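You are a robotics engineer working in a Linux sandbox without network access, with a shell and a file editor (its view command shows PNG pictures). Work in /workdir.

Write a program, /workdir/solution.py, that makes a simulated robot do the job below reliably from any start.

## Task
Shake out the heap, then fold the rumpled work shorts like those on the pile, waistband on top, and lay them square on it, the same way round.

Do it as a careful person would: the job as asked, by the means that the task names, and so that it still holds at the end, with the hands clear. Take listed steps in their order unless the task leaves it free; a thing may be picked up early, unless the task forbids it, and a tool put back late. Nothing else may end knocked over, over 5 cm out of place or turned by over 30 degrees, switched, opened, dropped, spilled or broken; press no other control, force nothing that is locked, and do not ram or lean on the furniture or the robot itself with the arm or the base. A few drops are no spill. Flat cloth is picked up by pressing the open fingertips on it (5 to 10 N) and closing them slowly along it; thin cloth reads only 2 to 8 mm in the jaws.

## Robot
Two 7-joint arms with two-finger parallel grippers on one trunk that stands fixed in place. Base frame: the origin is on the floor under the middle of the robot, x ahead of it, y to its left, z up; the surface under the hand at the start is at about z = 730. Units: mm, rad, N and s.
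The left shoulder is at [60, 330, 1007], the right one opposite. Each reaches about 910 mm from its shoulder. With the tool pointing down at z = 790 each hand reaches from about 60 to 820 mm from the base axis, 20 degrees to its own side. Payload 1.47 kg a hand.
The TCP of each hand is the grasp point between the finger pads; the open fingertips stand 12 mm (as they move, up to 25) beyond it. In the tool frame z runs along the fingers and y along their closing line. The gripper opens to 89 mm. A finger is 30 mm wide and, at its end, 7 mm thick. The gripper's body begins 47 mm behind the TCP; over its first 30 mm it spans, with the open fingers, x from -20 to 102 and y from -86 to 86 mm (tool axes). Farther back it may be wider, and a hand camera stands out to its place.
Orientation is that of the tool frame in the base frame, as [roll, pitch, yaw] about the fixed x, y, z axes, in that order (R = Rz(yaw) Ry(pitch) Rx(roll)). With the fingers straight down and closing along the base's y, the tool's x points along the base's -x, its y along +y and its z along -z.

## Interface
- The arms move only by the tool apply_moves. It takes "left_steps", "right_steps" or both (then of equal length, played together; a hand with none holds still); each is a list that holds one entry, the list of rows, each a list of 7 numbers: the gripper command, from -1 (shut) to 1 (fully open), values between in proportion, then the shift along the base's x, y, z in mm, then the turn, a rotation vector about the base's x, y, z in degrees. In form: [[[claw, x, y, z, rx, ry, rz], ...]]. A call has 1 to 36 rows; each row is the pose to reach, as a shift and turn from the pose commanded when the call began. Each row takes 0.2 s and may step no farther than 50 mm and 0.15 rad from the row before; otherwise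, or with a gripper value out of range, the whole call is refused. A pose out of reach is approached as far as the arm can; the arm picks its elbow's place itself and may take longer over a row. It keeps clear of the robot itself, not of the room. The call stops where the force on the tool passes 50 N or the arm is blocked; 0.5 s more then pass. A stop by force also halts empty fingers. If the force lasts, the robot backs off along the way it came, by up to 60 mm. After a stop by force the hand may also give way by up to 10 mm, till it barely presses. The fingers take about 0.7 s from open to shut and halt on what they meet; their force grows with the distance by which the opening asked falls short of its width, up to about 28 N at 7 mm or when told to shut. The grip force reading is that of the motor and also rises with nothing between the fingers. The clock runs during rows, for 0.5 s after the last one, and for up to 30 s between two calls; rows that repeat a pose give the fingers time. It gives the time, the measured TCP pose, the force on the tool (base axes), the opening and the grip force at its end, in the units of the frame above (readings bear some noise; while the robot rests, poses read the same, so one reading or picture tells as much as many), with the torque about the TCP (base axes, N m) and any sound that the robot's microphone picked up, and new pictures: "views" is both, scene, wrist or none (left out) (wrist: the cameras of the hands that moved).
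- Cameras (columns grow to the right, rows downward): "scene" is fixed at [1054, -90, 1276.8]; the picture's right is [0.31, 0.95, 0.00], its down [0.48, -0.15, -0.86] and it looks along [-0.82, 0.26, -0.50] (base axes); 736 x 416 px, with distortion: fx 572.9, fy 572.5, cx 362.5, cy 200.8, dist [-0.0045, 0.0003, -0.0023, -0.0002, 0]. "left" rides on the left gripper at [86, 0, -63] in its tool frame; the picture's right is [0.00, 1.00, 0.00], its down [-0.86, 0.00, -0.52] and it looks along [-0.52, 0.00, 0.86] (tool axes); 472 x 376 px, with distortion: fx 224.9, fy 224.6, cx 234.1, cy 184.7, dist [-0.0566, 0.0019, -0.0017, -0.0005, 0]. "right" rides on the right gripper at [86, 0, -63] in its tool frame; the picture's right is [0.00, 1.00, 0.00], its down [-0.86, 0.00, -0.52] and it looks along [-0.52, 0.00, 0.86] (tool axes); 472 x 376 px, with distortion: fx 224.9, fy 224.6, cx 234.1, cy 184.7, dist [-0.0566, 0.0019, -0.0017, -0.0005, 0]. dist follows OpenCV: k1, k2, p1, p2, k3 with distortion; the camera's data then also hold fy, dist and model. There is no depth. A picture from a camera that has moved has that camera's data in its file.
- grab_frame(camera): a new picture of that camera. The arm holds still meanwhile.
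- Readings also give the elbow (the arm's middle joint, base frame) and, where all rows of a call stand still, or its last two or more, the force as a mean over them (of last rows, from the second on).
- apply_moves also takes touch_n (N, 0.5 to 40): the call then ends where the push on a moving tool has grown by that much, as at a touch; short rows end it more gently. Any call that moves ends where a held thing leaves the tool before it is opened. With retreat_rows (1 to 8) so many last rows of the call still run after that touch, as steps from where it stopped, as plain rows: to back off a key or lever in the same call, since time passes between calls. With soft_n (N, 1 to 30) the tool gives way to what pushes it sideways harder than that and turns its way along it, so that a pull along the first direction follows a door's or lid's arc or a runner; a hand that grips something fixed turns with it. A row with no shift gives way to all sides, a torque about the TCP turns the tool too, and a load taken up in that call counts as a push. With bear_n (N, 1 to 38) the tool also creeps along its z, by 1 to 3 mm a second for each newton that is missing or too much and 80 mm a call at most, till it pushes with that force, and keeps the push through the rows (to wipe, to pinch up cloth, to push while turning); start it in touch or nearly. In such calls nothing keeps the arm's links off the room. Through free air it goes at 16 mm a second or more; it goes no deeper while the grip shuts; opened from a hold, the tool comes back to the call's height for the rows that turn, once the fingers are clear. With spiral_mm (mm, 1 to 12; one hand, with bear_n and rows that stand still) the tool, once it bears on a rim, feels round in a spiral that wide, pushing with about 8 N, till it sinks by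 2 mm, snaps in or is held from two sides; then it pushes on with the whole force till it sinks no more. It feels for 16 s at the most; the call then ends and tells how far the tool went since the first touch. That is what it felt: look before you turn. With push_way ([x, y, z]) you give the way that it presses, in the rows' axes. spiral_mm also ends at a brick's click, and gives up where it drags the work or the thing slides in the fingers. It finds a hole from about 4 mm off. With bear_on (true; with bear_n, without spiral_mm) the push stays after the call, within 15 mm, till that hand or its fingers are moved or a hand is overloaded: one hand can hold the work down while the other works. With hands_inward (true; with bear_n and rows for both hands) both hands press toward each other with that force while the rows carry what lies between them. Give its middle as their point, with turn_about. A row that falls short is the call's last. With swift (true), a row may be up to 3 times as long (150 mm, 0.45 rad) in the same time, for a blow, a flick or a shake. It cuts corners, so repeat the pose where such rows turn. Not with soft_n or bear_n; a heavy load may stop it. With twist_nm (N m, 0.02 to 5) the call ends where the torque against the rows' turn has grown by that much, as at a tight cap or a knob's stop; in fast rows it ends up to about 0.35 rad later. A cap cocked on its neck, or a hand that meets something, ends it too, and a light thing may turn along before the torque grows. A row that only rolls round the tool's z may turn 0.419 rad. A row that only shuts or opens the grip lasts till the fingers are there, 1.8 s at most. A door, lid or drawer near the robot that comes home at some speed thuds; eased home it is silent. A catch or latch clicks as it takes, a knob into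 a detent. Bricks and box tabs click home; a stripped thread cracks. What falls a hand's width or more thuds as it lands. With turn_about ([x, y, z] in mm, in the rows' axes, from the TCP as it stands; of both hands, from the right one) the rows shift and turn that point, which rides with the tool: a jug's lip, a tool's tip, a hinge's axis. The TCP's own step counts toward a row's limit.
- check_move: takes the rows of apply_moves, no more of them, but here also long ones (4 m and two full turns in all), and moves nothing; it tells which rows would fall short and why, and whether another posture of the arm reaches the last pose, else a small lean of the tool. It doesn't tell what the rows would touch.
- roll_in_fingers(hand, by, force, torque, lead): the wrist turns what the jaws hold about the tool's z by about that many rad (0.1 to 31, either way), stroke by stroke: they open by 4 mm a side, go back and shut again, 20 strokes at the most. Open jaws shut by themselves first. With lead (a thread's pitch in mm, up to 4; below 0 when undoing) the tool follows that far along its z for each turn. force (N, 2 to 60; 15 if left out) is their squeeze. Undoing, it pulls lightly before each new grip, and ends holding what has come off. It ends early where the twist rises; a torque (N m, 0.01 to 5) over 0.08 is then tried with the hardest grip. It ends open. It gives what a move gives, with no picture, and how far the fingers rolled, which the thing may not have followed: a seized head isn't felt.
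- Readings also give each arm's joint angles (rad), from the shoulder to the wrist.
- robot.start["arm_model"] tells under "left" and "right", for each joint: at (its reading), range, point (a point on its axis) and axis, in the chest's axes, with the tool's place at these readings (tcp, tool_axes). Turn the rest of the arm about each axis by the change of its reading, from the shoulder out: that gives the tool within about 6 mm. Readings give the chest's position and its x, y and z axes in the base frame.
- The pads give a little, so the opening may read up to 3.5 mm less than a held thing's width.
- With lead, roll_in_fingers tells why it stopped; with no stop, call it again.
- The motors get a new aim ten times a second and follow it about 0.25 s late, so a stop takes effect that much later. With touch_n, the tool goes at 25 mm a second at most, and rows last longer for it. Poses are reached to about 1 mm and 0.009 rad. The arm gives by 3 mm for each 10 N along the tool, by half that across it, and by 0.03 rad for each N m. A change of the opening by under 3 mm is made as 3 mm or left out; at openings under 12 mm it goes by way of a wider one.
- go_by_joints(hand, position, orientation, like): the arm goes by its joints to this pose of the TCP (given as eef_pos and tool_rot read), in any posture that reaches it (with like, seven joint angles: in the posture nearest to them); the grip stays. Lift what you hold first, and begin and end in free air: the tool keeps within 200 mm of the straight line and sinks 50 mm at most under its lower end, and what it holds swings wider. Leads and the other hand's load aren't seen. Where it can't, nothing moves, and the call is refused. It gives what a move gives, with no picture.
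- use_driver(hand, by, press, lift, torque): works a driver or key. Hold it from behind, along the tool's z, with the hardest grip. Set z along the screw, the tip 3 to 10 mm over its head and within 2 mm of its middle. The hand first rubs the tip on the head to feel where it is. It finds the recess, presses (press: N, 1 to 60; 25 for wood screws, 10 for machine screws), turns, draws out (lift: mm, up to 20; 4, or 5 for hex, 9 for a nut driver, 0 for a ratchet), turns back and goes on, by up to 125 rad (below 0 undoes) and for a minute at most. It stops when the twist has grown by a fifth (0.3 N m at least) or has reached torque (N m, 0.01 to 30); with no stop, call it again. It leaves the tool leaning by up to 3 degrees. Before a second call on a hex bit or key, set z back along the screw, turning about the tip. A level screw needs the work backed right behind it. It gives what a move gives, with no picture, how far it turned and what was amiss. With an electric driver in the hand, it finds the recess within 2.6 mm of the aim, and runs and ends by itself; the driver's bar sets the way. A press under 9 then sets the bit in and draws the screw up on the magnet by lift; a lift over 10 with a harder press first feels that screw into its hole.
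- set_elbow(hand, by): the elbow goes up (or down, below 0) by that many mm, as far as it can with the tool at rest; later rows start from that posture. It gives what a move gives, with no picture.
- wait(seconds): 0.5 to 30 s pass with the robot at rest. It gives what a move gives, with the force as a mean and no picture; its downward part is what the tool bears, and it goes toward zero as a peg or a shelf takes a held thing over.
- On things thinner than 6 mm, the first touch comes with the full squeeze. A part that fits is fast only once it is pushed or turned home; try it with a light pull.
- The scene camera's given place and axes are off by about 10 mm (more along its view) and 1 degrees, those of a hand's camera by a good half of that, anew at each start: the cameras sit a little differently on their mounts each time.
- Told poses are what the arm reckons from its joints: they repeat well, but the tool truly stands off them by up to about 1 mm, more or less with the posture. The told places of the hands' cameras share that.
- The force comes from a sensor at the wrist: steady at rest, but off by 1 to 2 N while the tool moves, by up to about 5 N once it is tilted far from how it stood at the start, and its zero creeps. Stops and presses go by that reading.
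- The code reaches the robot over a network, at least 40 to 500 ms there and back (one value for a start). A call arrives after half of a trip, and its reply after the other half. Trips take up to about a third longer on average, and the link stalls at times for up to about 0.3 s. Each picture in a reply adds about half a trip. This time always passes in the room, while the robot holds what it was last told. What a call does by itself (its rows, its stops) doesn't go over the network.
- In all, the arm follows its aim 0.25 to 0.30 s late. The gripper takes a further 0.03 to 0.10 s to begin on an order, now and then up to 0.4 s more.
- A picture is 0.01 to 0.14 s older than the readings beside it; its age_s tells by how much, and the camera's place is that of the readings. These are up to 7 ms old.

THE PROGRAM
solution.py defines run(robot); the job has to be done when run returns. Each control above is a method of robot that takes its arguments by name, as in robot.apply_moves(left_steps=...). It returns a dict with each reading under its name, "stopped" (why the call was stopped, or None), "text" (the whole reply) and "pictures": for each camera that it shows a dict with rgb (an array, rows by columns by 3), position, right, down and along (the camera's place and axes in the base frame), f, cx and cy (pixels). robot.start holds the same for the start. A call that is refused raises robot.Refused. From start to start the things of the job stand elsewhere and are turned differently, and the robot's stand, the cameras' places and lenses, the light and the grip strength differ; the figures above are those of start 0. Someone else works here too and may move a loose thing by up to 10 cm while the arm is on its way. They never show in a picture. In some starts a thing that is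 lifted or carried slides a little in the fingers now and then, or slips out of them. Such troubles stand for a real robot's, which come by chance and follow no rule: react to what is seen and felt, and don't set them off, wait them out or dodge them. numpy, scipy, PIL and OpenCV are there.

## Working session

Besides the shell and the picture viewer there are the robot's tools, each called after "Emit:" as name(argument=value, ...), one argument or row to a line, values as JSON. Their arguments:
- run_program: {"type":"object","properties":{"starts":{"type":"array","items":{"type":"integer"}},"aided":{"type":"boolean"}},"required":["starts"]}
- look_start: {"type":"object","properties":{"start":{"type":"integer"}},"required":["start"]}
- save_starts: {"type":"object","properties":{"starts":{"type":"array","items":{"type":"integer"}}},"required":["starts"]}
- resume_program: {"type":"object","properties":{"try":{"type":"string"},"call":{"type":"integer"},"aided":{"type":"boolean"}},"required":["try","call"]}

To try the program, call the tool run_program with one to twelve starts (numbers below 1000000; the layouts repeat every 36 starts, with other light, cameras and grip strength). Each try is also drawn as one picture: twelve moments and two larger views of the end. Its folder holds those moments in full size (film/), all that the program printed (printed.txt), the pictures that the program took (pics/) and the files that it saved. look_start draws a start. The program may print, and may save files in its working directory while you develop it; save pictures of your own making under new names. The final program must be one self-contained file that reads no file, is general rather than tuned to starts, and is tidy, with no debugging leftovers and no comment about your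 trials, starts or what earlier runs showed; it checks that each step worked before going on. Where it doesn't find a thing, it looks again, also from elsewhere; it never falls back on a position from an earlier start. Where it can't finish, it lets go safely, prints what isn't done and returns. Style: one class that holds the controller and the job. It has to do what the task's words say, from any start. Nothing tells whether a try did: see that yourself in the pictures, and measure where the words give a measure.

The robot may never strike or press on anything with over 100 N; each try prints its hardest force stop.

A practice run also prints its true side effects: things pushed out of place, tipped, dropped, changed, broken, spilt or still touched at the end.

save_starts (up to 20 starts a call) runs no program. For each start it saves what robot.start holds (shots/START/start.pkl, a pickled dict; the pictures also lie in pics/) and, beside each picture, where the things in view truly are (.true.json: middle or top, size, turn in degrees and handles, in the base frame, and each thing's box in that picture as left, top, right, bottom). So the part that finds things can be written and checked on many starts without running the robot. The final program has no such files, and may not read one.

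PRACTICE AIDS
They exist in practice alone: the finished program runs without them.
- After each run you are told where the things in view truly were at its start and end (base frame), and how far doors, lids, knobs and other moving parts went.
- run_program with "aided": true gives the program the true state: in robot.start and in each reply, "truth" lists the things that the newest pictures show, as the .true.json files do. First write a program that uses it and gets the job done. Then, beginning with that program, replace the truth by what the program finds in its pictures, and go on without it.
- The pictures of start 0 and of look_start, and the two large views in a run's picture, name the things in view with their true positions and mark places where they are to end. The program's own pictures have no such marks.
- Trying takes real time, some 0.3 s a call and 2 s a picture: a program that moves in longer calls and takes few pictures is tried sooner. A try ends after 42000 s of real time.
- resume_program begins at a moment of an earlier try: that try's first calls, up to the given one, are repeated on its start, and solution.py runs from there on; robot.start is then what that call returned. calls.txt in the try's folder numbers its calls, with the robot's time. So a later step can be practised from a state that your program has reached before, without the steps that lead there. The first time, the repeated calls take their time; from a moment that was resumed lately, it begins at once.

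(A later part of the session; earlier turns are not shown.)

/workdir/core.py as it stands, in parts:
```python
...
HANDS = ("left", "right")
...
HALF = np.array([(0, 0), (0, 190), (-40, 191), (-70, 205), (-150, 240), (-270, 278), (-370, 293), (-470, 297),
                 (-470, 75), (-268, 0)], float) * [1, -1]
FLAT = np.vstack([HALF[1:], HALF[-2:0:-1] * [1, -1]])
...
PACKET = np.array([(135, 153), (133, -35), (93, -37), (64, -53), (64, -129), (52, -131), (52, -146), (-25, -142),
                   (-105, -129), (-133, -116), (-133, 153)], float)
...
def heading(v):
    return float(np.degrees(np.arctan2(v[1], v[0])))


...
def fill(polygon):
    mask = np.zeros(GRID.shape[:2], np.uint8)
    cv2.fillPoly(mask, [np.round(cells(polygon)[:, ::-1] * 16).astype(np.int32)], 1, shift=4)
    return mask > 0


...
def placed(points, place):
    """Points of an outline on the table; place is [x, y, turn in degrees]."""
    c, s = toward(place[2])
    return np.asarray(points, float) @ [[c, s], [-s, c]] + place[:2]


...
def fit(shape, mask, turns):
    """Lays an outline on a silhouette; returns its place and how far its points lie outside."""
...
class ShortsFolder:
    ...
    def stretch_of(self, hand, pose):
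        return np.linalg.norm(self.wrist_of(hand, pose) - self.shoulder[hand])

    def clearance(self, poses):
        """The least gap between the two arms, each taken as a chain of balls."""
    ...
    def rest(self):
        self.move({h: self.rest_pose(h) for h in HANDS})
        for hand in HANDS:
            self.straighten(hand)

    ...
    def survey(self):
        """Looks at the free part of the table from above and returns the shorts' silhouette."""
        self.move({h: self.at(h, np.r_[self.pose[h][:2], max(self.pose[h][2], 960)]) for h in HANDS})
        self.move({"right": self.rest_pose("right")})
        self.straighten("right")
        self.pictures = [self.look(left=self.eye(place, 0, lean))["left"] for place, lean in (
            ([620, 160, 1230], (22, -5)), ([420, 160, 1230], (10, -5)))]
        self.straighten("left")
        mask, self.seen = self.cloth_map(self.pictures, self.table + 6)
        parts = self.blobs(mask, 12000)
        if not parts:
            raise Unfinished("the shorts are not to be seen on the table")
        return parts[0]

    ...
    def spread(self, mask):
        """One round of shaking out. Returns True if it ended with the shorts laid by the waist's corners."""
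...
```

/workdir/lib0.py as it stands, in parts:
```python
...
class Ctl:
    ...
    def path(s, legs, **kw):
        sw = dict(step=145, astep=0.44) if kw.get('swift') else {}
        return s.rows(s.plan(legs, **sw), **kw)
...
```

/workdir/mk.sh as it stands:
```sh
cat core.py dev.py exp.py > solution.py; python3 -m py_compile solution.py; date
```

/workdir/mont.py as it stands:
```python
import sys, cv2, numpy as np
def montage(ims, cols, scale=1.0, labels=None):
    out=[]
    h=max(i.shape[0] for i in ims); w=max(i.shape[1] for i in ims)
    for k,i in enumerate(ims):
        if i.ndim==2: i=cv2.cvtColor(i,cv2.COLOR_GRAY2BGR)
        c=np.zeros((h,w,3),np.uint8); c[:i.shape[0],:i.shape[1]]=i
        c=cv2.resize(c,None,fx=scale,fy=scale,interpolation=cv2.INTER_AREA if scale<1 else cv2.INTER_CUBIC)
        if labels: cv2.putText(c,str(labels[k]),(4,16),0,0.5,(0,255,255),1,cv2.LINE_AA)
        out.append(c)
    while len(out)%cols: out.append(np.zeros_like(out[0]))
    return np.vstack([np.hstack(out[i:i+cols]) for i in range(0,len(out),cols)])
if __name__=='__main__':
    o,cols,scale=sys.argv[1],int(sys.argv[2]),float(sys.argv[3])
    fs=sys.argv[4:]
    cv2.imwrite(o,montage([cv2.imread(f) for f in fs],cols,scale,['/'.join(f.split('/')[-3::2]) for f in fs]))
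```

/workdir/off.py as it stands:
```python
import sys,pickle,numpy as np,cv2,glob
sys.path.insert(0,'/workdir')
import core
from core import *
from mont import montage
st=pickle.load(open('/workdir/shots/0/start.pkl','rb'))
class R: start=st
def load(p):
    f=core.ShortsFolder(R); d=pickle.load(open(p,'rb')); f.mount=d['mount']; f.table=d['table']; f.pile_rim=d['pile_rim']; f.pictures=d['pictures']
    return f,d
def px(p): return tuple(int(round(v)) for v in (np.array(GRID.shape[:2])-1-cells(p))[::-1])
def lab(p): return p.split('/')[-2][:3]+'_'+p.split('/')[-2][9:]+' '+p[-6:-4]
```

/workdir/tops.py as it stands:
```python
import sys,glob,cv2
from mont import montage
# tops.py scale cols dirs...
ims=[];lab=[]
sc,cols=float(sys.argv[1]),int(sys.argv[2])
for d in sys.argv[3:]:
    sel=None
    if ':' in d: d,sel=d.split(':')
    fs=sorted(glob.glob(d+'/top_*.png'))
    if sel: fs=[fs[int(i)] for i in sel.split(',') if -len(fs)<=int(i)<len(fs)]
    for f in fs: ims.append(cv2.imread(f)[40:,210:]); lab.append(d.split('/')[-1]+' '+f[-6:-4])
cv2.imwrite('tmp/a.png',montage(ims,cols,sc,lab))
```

View /workdir/tmp/a.png

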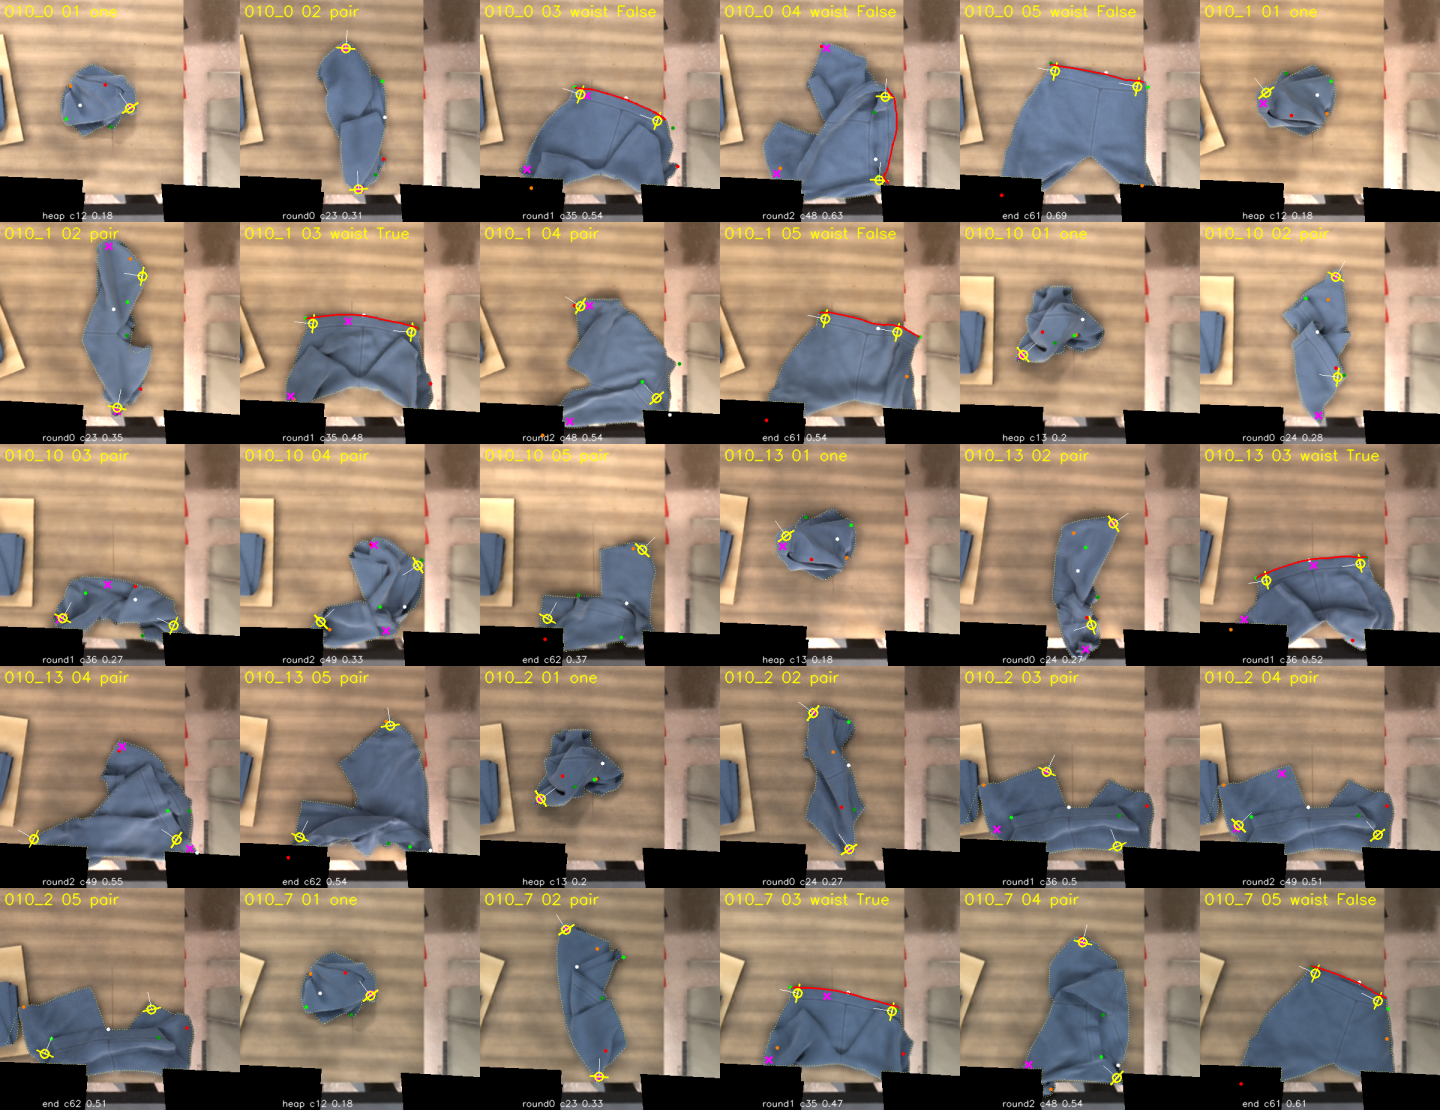

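```bash
cd /workdir && sed -i 's/max(self.pose\[h\]\[2\], 960)/max(self.pose[h][2], self.table + 150)/' core.py && sh mk.sh
cat > tmp/dry.py <<'E'
# dry run with a fake robot: checks for crashes and row limits
import sys,os; sys.path.insert(0,'/workdir')
from off import *
import runpy
from scipy.spatial.transform import Rotation as Rot
S=runpy.run_path('/workdir/solution.py')
os.makedirs('/workdir/tmp/dry_start0',exist_ok=True); os.chdir('/workdir/tmp/dry_start0'); open('log.txt','w')
d=pickle.load(open('/workdir/runs/010_start1/top_03.pkl','rb'))
class Fake:
    start=st
    class Refused(Exception): pass
    def __init__(s): s.r=dict(st); s.r['pictures']={h:d['pictures'][0] for h in HANDS}
    def apply_moves(s,**kw):
        s.r=dict(s.r)
        for h in HANDS:
            if h+'_steps' not in kw: continue
            rows=np.array(kw[h+'_steps'][0]); assert len(rows)<=36
            k=3 if kw.get('swift') else 1
            P=np.vstack([[0,0,0],rows[:,1:4]]); Q=Rot.from_rotvec(np.vstack([[0,0,0],rows[:,4:]]),degrees=True)
            assert np.linalg.norm(np.diff(P,axis=0),axis=1).max()<=50*k; assert (Q[1:]*Q[:-1].inv()).magnitude().max()<=0.15*k
            s.r[h+'_eef_pos']=(np.array(s.r[h+'_eef_pos'])+P[-1]).tolist()
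            s.r[h+'_tool_rot']=(Q[-1]*Rot.from_euler('xyz',s.r[h+'_tool_rot'])).as_euler('xyz').tolist(); s.r[h+'_width']=5
            s.r[h+'_joint angles']=[0,0,0,0,0,0,np.radians(f.pose[h][3]-heading(f.pose[h][:3]-f.shoulder[h]))*(1 if h=='left' else -1)]
            s.r['t']+=0.2*len(rows); s.r['text']=''
        return s.r
f=S['Dev'](Fake()); f.rest(); f.mount=d['mount']; f.pile_rim=d['pile_rim']; f.pile=fit(PACKET,fill(d['pile_rim']),[0])[0]; f.pictures=d['pictures']
play=f.play
def p2(rows,**o):
    n=len(next(iter(rows.values())))
    c=min(f.clearance({h:rows[h][i] if h in rows else f.pose[h] for h in HANDS}) for i in range(n))
    sp=max(f.stretch_of(h,p) for h in rows for p in rows[h])
    print(n,{h:rows[h][-1].round().astype(int).tolist() for h in rows},'clear',round(c),'span',round(sp)); return play(rows,**o)
f.play=p2
if __name__=='__main__':
    print(f.spread(d['mask'])); f.survey(); f.pictures=d['pictures']
    print(S['half_fold'](f,fill(placed(FLAT,np.array([525,400,90]))))); f.survey()
    print(S['drape'](f,fill(placed(HALF*[1,-1],np.array([525,400,90]))),0)); S['final'](f)
E
python3 tmp/dry.py 2>&1 | cut -c1-170
```

```text
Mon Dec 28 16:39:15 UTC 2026
13 {'left': [540, 295, 852, 85, 0, 0, 0], 'right': [511, -33, 852, 85, 0, 0, 0]} clear 127 span 491
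2 {'left': [540, 295, 766, 85, 0, 0, 0], 'right': [511, -33, 766, 85, 0, 0, 0]} clear 127 span 467
3 {'left': [540, 295, 766, 85, 0, 0, 0], 'right': [511, -33, 766, 85, 0, 0, 0]} clear 127 span 465
5 {'left': [540, 295, 766, 85, 0, 0, -1], 'right': [511, -33, 766, 85, 0, 0, -1]} clear 127 span 465
1 {'left': [540, 295, 791, 85, 0, 0, -1], 'right': [511, -33, 791, 85, 0, 0, -1]} clear 127 span 466
15 {'left': [560, 325, 1330, 90, 24, 0, -1], 'right': [560, -5, 1330, 90, 32, 21, -1]} clear 127 span 614
1 {'left': [560, 350, 1330, 90, 24, 0, -1], 'right': [560, -30, 1330, 90, 32, 21, -1]} clear 205 span 614
1 {'left': [560, 347, 1330, 90, 24, 0, -1], 'right': [560, -27, 1330, 90, 32, 21, -1]} clear 199 span 614
9 {'left': [560, 347, 1330, 90, 24, 0, -1], 'right': [560, -27, 1330, 90, 32, 21, -1]} clear 199 span 633
22 {'left': [712, -110, 1260, 0, 51, -35, -1], 'right': [338, -110, 1260, 0, 0, 0, -1]} clear 51 span 613
20 {'left': [712, 400, 765, 0, 0, 0, -1], 'right': [338, 400, 765, 0, 9, 22, -1]} clear -56 span 616
6 {'left': [712, 415, 885, 0, 0, 0, 0], 'right': [338, 415, 885, 0, 10, 26, 0]} clear -38 span 626
True
1 {'left': [712, 415, 885, 0, 0, 0, 0], 'right': [338, 415, 885, 0, 10, 26, 0]} clear -38 span 615
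15 {'right': [480, -260, 1050, 0, 0, 0, 1]} clear -12 span 585
11 {'left': [564, 153, 1140, 0, 22, -5, 1]} clear 256 span 572
7 {'left': [346, 154, 1153, 0, 10, -5, 1]} clear 252 span 479
flat fit [525.5 400.   90. ] [1.  1.4 2.2]
16 {'left': [701, 374, 852, 90, 0, 0, 0], 'right': [792, -58, 854, 60, 15, 26, 0]} clear 267 span 622
2 {'left': [701, 374, 766, 90, 0, 0, 0], 'right': [792, -58, 768, 60, 15, 26, 0]} clear 299 span 624
3 {'left': [701, 374, 766, 90, 0, 0, 0], 'right': [792, -58, 768, 60, 15, 26, 0]} clear 299 span 624
5 {'left': [701, 374, 766, 90, 0, 0, -1], 'right': [792, -58, 768, 60, 15, 26, -1]} clear 299 span 624
1 {'left': [701, 374, 791, 90, 0, 0, -1], 'right': [792, -58, 793, 60, 15, 26, -1]} clear 299 span 622
10 {'left': [526, 374, 910, 90, 0, 0, -1], 'right': [525, -48, 988, 81, 0, 0, -1]} clear 217 span 614
9 {'left': [351, 374, 770, 90, -28, -4, -1], 'right': [253, -48, 770, 102, -10, -15, -1]} clear 216 span 488
6 {'left': [341, 374, 890, 90, -24, -4, 0], 'right': [243, -48, 890, 102, -7, -10, 0]} clear 216 span 346
True
1 {'left': [341, 374, 890, 90, -24, -4, 0], 'right': [243, -48, 890, 102, -7, -10, 0]} clear 216 span 345
15 {'right': [480, -260, 1050, 0, 0, 0, 1]} clear 240 span 454
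19 {'left': [564, 153, 1140, 0, 22, -5, 1]} clear 256 span 497
7 {'left': [346, 154, 1153, 0, 10, -5, 1]} clear 252 span 479
half fit [526.1 399.7  89.9] [1.1 1.4 2.3]
10 {'left': [405, 384, 853, 0, -10, 0, 1]} clear 300 span 409
2 {'left': [405, 384, 767, 0, -10, 0, 1]} clear 492 span 322
3 {'left': [405, 384, 767, 0, -10, 0, 1]} clear 495 span 317
5 {'left': [405, 384, 767, 0, -10, 0, -1]} clear 495 span 317
1 {'left': [405, 384, 792, 0, -10, 0, -1]} clear 493 span 319
12 {'left': [401, 150, 1260, 0, 0, 0, -1]} clear 268 span 588
23 {'left': [647, 769, 1271, 112, 48, 19, -1]} clear 285 span 614
2 {'left': [647, 769, 1206, 112, 39, 16, -1]} clear 536 span 615
9 {'left': [419, 677, 1181, 112, 0, 0, -1]} clear 536 span 615
6 {'left': [327, 640, 1036, 112, 0, 0, -1]} clear 516 span 570
14 {'left': [591, 746, 821, 112, 0, 0, -1]} clear 534 span 602
6 {'left': [605, 752, 941, 112, 5, 4, 0]} clear 536 span 620
True
19 {'left': [439, 677, 1089, 0, 22, 0, 1]} clear 536 span 602
5 {'left': [528, 629, 1057, 0, 8, 10, 1]} clear 536 span 510
4 {'left': [480, 480, 1100, 0, 0, 0, 1], 'right': [480, -260, 1050, 0, 0, 0, 1]} clear 531 span 506
```

Emit:
run_program(
  starts=[0,1,2,3,4,5,6,8,9,12,31,35],
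  aided=true,
)

```text
start 0: the program ran to its end; ended at 284 s after 98 calls; force stops 0; side effects: none; picture: runs/012_start0/film.png
truly, at the start (base frame, mm): blue work shorts middle [545.0, 196.0, 763.0], its own corners (two of the hem, then the upper outer ends) [[596.0, 187.0, 731.0], [591.0, 305.0, 731.0], [482.0, 318.0, 733.0], [456.0, 169.0, 733.0]], the middle of its top edge [528.0, 273.0, 731.0], 18% lying open
truly, at the end (base frame, mm): blue work shorts middle [449.0, 247.0, 743.0], its own corners (two of the hem, then the upper outer ends) [[635.0, 393.0, 732.0], [291.0, -32.0, 740.0], [603.0, 285.0, 752.0], [276.0, 434.0, 750.0]], the middle of its top edge [432.0, 369.0, 751.0], 49% lying open
table 730.6 [551.8 662.1  11.6] ([553.0, 662.0, 766.0], -78.0)
flat fit [523.3 489.4  72.7] [ 26.5 130.4 168.7]
real 2191

start 1: the program ran to its end; ended at 292 s after 99 calls; force stops 0; side effects: none; picture: runs/012_start1/film.png
truly, at the start (base frame, mm): blue work shorts middle [544.0, 224.0, 763.0], its own corners (two of the hem, then the upper outer ends) [[494.0, 234.0, 731.0], [499.0, 115.0, 731.0], [607.0, 102.0, 733.0], [634.0, 252.0, 733.0]], the middle of its top edge [562.0, 147.0, 731.0], 18% lying open
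truly, at the end (base frame, mm): blue work shorts middle [518.0, 735.0, 787.0], its own corners (two of the hem, then the upper outer ends) [[644.0, 737.0, 761.0], [695.0, 810.0, 731.0], [374.0, 682.0, 789.0], [540.0, 736.0, 820.0]], the middle of its top edge [385.0, 698.0, 829.0], 32% lying open; folded blue work shorts middle [493.0, 679.0, 766.0], turned -67.0 degrees; folded blue work shorts middle [478.0, 691.0, 750.0], turned -70.0 degrees; clothes board middle [495.0, 686.0, 736.0], turned -68.0 degrees
table 731.0 [494.5 677.6  22.3] ([493.0, 679.0, 766.0], -67.0)
flat fit [524.5 435.6  92.2] [ 5.3 24.1 66.6]
half fit [507.3 437.4  93.2] [ 7.3 16.2 27.3]
real 2193

start 2: the program ran to its end; ended at 357 s after 120 calls; force stops 1, the hardest at 50 N; side effects: none; picture: runs/012_start2/film.png
truly, at the start (base frame, mm): blue work shorts middle [533.0, 217.0, 763.0], its own corners (two of the hem, then the upper outer ends) [[511.0, 264.0, 731.0], [502.0, 151.0, 731.0], [501.0, 158.0, 761.0], [476.0, 222.0, 732.0]], the middle of its top edge [554.0, 130.0, 782.0], 20% lying open
truly, at the end (base frame, mm): blue work shorts middle [523.0, 660.0, 787.0], its own corners (two of the hem, then the upper outer ends) [[710.0, 592.0, 742.0], [680.0, 679.0, 745.0], [527.0, 616.0, 809.0], [445.0, 504.0, 784.0]], the middle of its top edge [508.0, 606.0, 817.0], 31% lying open; folded blue work shorts middle [482.0, 613.0, 766.0], turned -81.0 degrees; folded blue work shorts middle [476.0, 615.0, 750.0], turned -84.0 degrees; clothes board middle [485.0, 617.0, 736.0], turned -82.0 degrees
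table 732.4 [485.2 616.5   7.1] ([482.0, 616.0, 766.0], -81.0)
flat fit [522.  419.9  89.8] [ 4.6 25.4 67.9]
half fit [512.7 434.2  92.9] [ 6.9 36.3 57.8]
real 2591

start 3: the program ran to its end; ended at 296 s after 97 calls; force stops 0; side effects: none; picture: runs/012_start3/film.png
truly, at the start (base frame, mm): blue work shorts middle [533.0, 217.0, 763.0], its own corners (two of the hem, then the upper outer ends) [[511.0, 264.0, 731.0], [502.0, 151.0, 731.0], [501.0, 158.0, 761.0], [476.0, 222.0, 732.0]], the middle of its top edge [554.0, 130.0, 782.0], 20% lying open; folded blue work shorts middle [515.0, 604.0, 766.0], turned -109.0 degrees; folded blue work shorts middle [519.0, 617.0, 750.0], turned -112.0 degrees; clothes board middle [521.0, 607.0, 736.0], turned -110.0 degrees
truly, at the end (base frame, mm): blue work shorts middle [423.0, 158.0, 747.0], its own corners (two of the hem, then the upper outer ends) [[304.0, 4.0, 737.0], [260.0, 415.0, 758.0], [494.0, 116.0, 787.0], [516.0, -45.0, 742.0]], the middle of its top edge [396.0, 78.0, 731.0], 33% lying open
table 731.9 [517.2 606.3 -20. ] ([515.0, 604.0, 766.0], -109.0)
real 2316

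start 4: the program ran to its end; ended at 310 s after 98 calls; force stops 0; side effects: none; picture: runs/012_start4/film.png
truly, at the start (base frame, mm): blue work shorts middle [544.0, 224.0, 763.0], its own corners (two of the hem, then the upper outer ends) [[494.0, 234.0, 731.0], [499.0, 115.0, 731.0], [607.0, 102.0, 733.0], [634.0, 252.0, 733.0]], the middle of its top edge [562.0, 147.0, 731.0], 18% lying open
truly, at the end (base frame, mm): blue work shorts middle [611.0, 704.0, 792.0], its own corners (two of the hem, then the upper outer ends) [[741.0, 641.0, 752.0], [741.0, 698.0, 775.0], [718.0, 662.0, 808.0], [692.0, 710.0, 790.0]], the middle of its top edge [665.0, 702.0, 831.0], 22% lying open; folded blue work shorts middle [595.0, 674.0, 766.0], turned -79.0 degrees; folded blue work shorts middle [590.0, 678.0, 750.0], turned -82.0 degrees; clothes board middle [598.0, 680.0, 736.0], turned -80.0 degrees
truly, parts that move: staple gun lever turns from 0 (shut) to 17 (open) degrees: -0 at the start, -0 to -0 on the way, -0 at the end
table 729.5 [595.1 674.2  10.2] ([595.0, 674.0, 766.0], -79.0)
flat fit [528.9 456.8  90.6] [10.7 47.4 78.9]
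half fit [502.2 457.9  95.6] [ 4.  21.6 33.4]
real 2358

start 5: the program ran to its end; ended at 226 s after 77 calls; force stops 0; side effects: none; picture: runs/012_start5/film.png
truly, at the start (base frame, mm): blue work shorts middle [545.0, 196.0, 763.0], its own corners (two of the hem, then the upper outer ends) [[596.0, 187.0, 731.0], [591.0, 305.0, 731.0], [482.0, 318.0, 733.0], [456.0, 169.0, 733.0]], the middle of its top edge [528.0, 274.0, 731.0], 18% lying open; folded blue work shorts middle [486.0, 564.0, 766.0], turned -83.0 degrees
truly, at the end (base frame, mm): blue work shorts middle [388.0, 176.0, 740.0], its own corners (two of the hem, then the upper outer ends) [[289.0, -24.0, 731.0], [354.0, -49.0, 743.0], [349.0, 391.0, 785.0], [346.0, 375.0, 758.0]], the middle of its top edge [495.0, 396.0, 768.0], 44% lying open; folded blue work shorts middle [480.0, 550.0, 766.0], turned -79.0 degrees; clothes board middle [489.0, 570.0, 736.0], turned -84.0 degrees
table 731.0 [488.6 566.8   6.2] ([486.0, 564.0, 766.0], -83.0)
flat fit [524.7 401.6  86.6] [ 6.4 28.9 70. ]
half fit [504.4 426.   94.9] [ 6.  16.  41.7]
real 1693

start 6: the program ran to its end; ended at 308 s after 92 calls; force stops 0; side effects: none; picture: runs/012_start6/film.png
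truly, at the start (base frame, mm): blue work shorts middle [545.0, 224.0, 763.0], its own corners (two of the hem, then the upper outer ends) [[494.0, 233.0, 731.0], [499.0, 115.0, 731.0], [608.0, 102.0, 733.0], [634.0, 251.0, 733.0]], the middle of its top edge [562.0, 147.0, 731.0], 18% lying open; folded blue work shorts middle [571.0, 609.0, 766.0], turned -70.0 degrees; folded blue work shorts middle [558.0, 619.0, 750.0], turned -73.0 degrees; clothes board middle [573.0, 616.0, 736.0], turned -72.0 degrees
truly, at the end (base frame, mm): blue work shorts middle [436.0, 151.0, 743.0], its own corners (two of the hem, then the upper outer ends) [[651.0, 1.0, 731.0], [280.0, 407.0, 737.0], [525.0, 144.0, 731.0], [268.0, -46.0, 763.0]], the middle of its top edge [425.0, 24.0, 732.0], 55% lying open
table 731.8 [569.7 608.4  18.7] ([571.0, 609.0, 766.0], -70.0)
real 2482

start 8: the program ran to its end; ended at 357 s after 124 calls; force stops 0; side effects: none; picture: runs/012_start8/film.png
truly, at the start (base frame, mm): blue work shorts middle [545.0, 196.0, 763.0], its own corners (two of the hem, then the upper outer ends) [[596.0, 187.0, 731.0], [591.0, 305.0, 731.0], [482.0, 318.0, 733.0], [456.0, 169.0, 733.0]], the middle of its top edge [528.0, 274.0, 731.0], 18% lying open; folded blue work shorts middle [508.0, 689.0, 766.0], turned -97.0 degrees; clothes board middle [512.0, 694.0, 736.0], turned -98.0 degrees; folded blue work shorts middle [501.0, 697.0, 750.0], turned -99.0 degrees
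truly, at the end (base frame, mm): blue work shorts middle [513.0, 724.0, 792.0], its own corners (two of the hem, then the upper outer ends) [[586.0, 653.0, 788.0], [579.0, 593.0, 791.0], [609.0, 677.0, 831.0], [619.0, 654.0, 787.0]], the middle of its top edge [617.0, 711.0, 817.0], 25% lying open; folded blue work shorts middle [508.0, 689.0, 766.0], turned -97.0 degrees; folded blue work shorts middle [501.0, 697.0, 750.0], turned -99.0 degrees; clothes board middle [512.0, 694.0, 736.0], turned -98.0 degrees
table 731.2 [509.  690.1  -7.6] ([508.0, 689.0, 766.0], -97.0)
flat fit [546.9 437.9  83.7] [ 9.3 32.9 68.8]
half fit [526.2 467.9  91.5] [ 6.5 27.7 39.8]
real 2892

start 9: the program ran to its end; ended at 291 s after 96 calls; force stops 0; side effects: none; picture: runs/012_start9/film.png
truly, at the start (base frame, mm): blue work shorts middle [534.0, 217.0, 763.0], its own corners (two of the hem, then the upper outer ends) [[511.0, 264.0, 731.0], [502.0, 151.0, 731.0], [501.0, 157.0, 761.0], [477.0, 222.0, 732.0]], the middle of its top edge [554.0, 129.0, 782.0], 20% lying open
truly, at the end (base frame, mm): blue work shorts middle [470.0, 194.0, 744.0], its own corners (two of the hem, then the upper outer ends) [[322.0, -23.0, 746.0], [228.0, 381.0, 735.0], [647.0, 360.0, 739.0], [655.0, 58.0, 731.0]], the middle of its top edge [676.0, 200.0, 734.0], 51% lying open
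table 731.4 [597.1 686.5   5.8] ([597.0, 687.0, 766.0], -84.0)
real 2351

start 12: the program ran to its end; ended at 325 s after 94 calls; force stops 0; side effects: none; picture: runs/012_start12/film.png
truly, at the start (base frame, mm): blue work shorts middle [545.0, 224.0, 763.0], its own corners (two of the hem, then the upper outer ends) [[494.0, 233.0, 731.0], [499.0, 115.0, 731.0], [608.0, 102.0, 733.0], [634.0, 251.0, 733.0]], the middle of its top edge [562.0, 147.0, 731.0], 18% lying open; folded blue work shorts middle [474.0, 646.0, 766.0], turned -93.0 degrees; clothes board middle [478.0, 651.0, 736.0], turned -94.0 degrees; folded blue work shorts middle [465.0, 649.0, 750.0], turned -96.0 degrees
truly, at the end (base frame, mm): blue work shorts middle [460.0, 241.0, 739.0], its own corners (two of the hem, then the upper outer ends) [[302.0, -54.0, 761.0], [320.0, 431.0, 754.0], [649.0, 437.0, 734.0], [624.0, 126.0, 731.0]], the middle of its top edge [675.0, 267.0, 736.0], 61% lying open
table 732.4 [475.7 645.8  -4.4] ([474.0, 646.0, 766.0], -93.0)
real 2598

start 31: the program ran to its end; ended at 303 s after 94 calls; force stops 0; side effects: none; picture: runs/012_start31/film.png
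truly, at the start (base frame, mm): blue work shorts middle [545.0, 196.0, 763.0], its own corners (two of the hem, then the upper outer ends) [[596.0, 187.0, 731.0], [591.0, 305.0, 731.0], [482.0, 318.0, 733.0], [456.0, 169.0, 733.0]], the middle of its top edge [528.0, 274.0, 731.0], 18% lying open; folded blue work shorts middle [563.0, 525.0, 766.0], turned -86.0 degrees; folded blue work shorts middle [556.0, 526.0, 750.0], turned -88.0 degrees; clothes board middle [566.0, 531.0, 736.0], turned -87.0 degrees
truly, at the end (base frame, mm): blue work shorts middle [425.0, 105.0, 746.0], its own corners (two of the hem, then the upper outer ends) [[601.0, 1.0, 731.0], [296.0, 402.0, 739.0], [596.0, 96.0, 738.0], [296.0, -89.0, 755.0]], the middle of its top edge [452.0, -27.0, 757.0], 44% lying open
table 730.3 [563.  527.2   3.6] ([563.0, 525.0, 766.0], -86.0)
real 2335

start 35: the program ran to its end; ended at 264 s after 93 calls; force stops 0; side effects: none; picture: runs/012_start35/film.png
truly, at the start (base frame, mm): blue work shorts middle [545.0, 224.0, 763.0], its own corners (two of the hem, then the upper outer ends) [[494.0, 233.0, 731.0], [499.0, 115.0, 731.0], [608.0, 102.0, 733.0], [634.0, 251.0, 733.0]], the middle of its top edge [562.0, 147.0, 731.0], 18% lying open; folded blue work shorts middle [476.0, 555.0, 766.0], turned -78.0 degrees
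truly, at the end (base frame, mm): blue work shorts middle [415.0, 174.0, 743.0], its own corners (two of the hem, then the upper outer ends) [[581.0, 6.0, 731.0], [273.0, 251.0, 761.0], [310.0, 341.0, 787.0], [248.0, 60.0, 752.0]], the middle of its top edge [230.0, 222.0, 732.0], 57% lying open
table 729.7 [477.1 557.4  10.6] ([476.0, 555.0, 766.0], -78.0)
real 2350
```

```bash
cd /workdir && python3 tops.py 0.5 7 runs/012_start0:1,2,3,4,5,6,7 runs/012_start3:1,2,3,4,5,6,7 runs/012_start6:1,2,3,4,5,6,7 runs/012_start9:1,2,3,4,5,6,7 runs/012_start12:1,2,3,4,5,6,7 runs/012_start31:1,2,3,4,5,6,7 runs/012_start35:1,2,3,4,5,6,7
```

```text
(no output)
```

View /workdir/tmp/a.png

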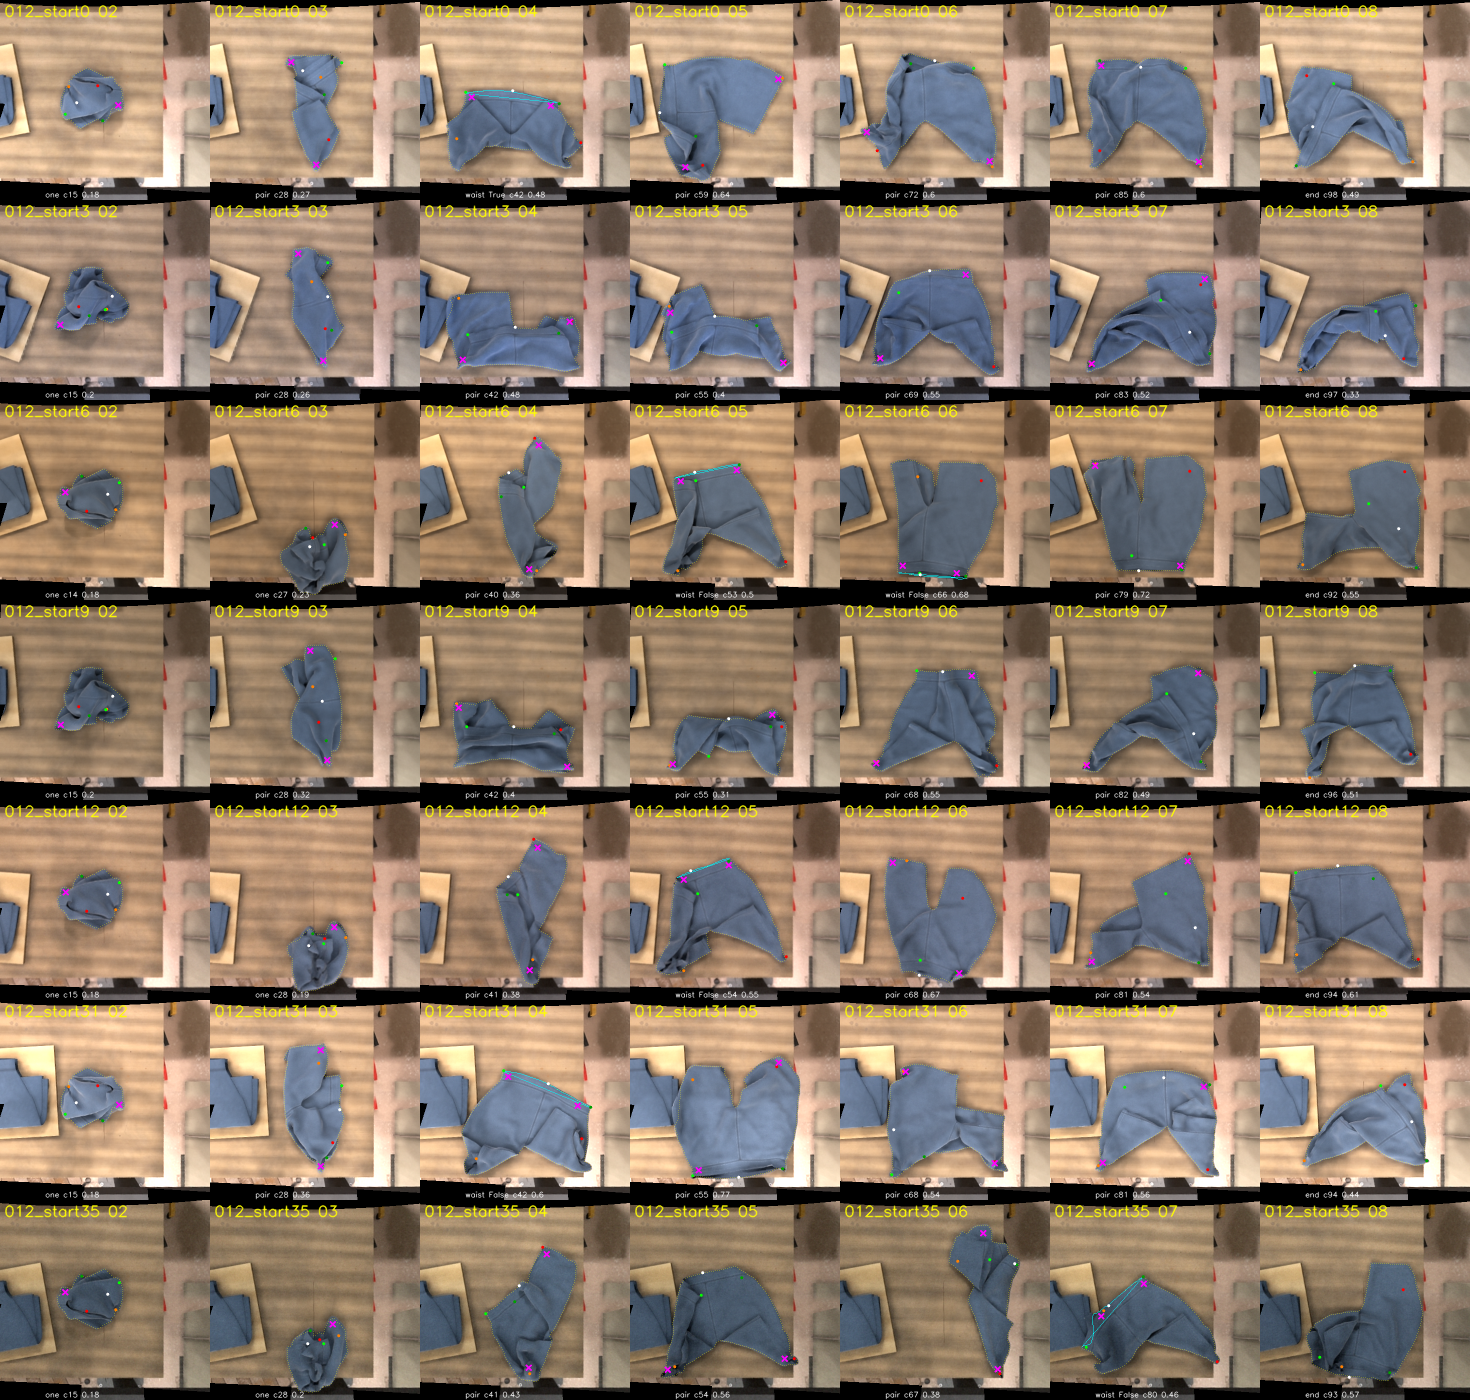

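```bash
cd /workdir && python3 - <<'E'
import glob,cv2
from mont import montage
ims=[];L=[]
for s in (1,2,4,5,8):
    fs=sorted(glob.glob(f'runs/012_start{s}/top_*.png'))
    if s==5: fs=fs+[None]
    for f in fs[-4:-1]:
        ims.append(cv2.imread(f)[40:,210:]); L.append(f[5:-4])
    ims.append(cv2.imread(fs[-1])[40:,:420] if fs[-1] else ims[-1]*0); L.append('')
cv2.imwrite('tmp/a.png',montage(ims,4,0.8,L))
E
```

```text
(no output)
```

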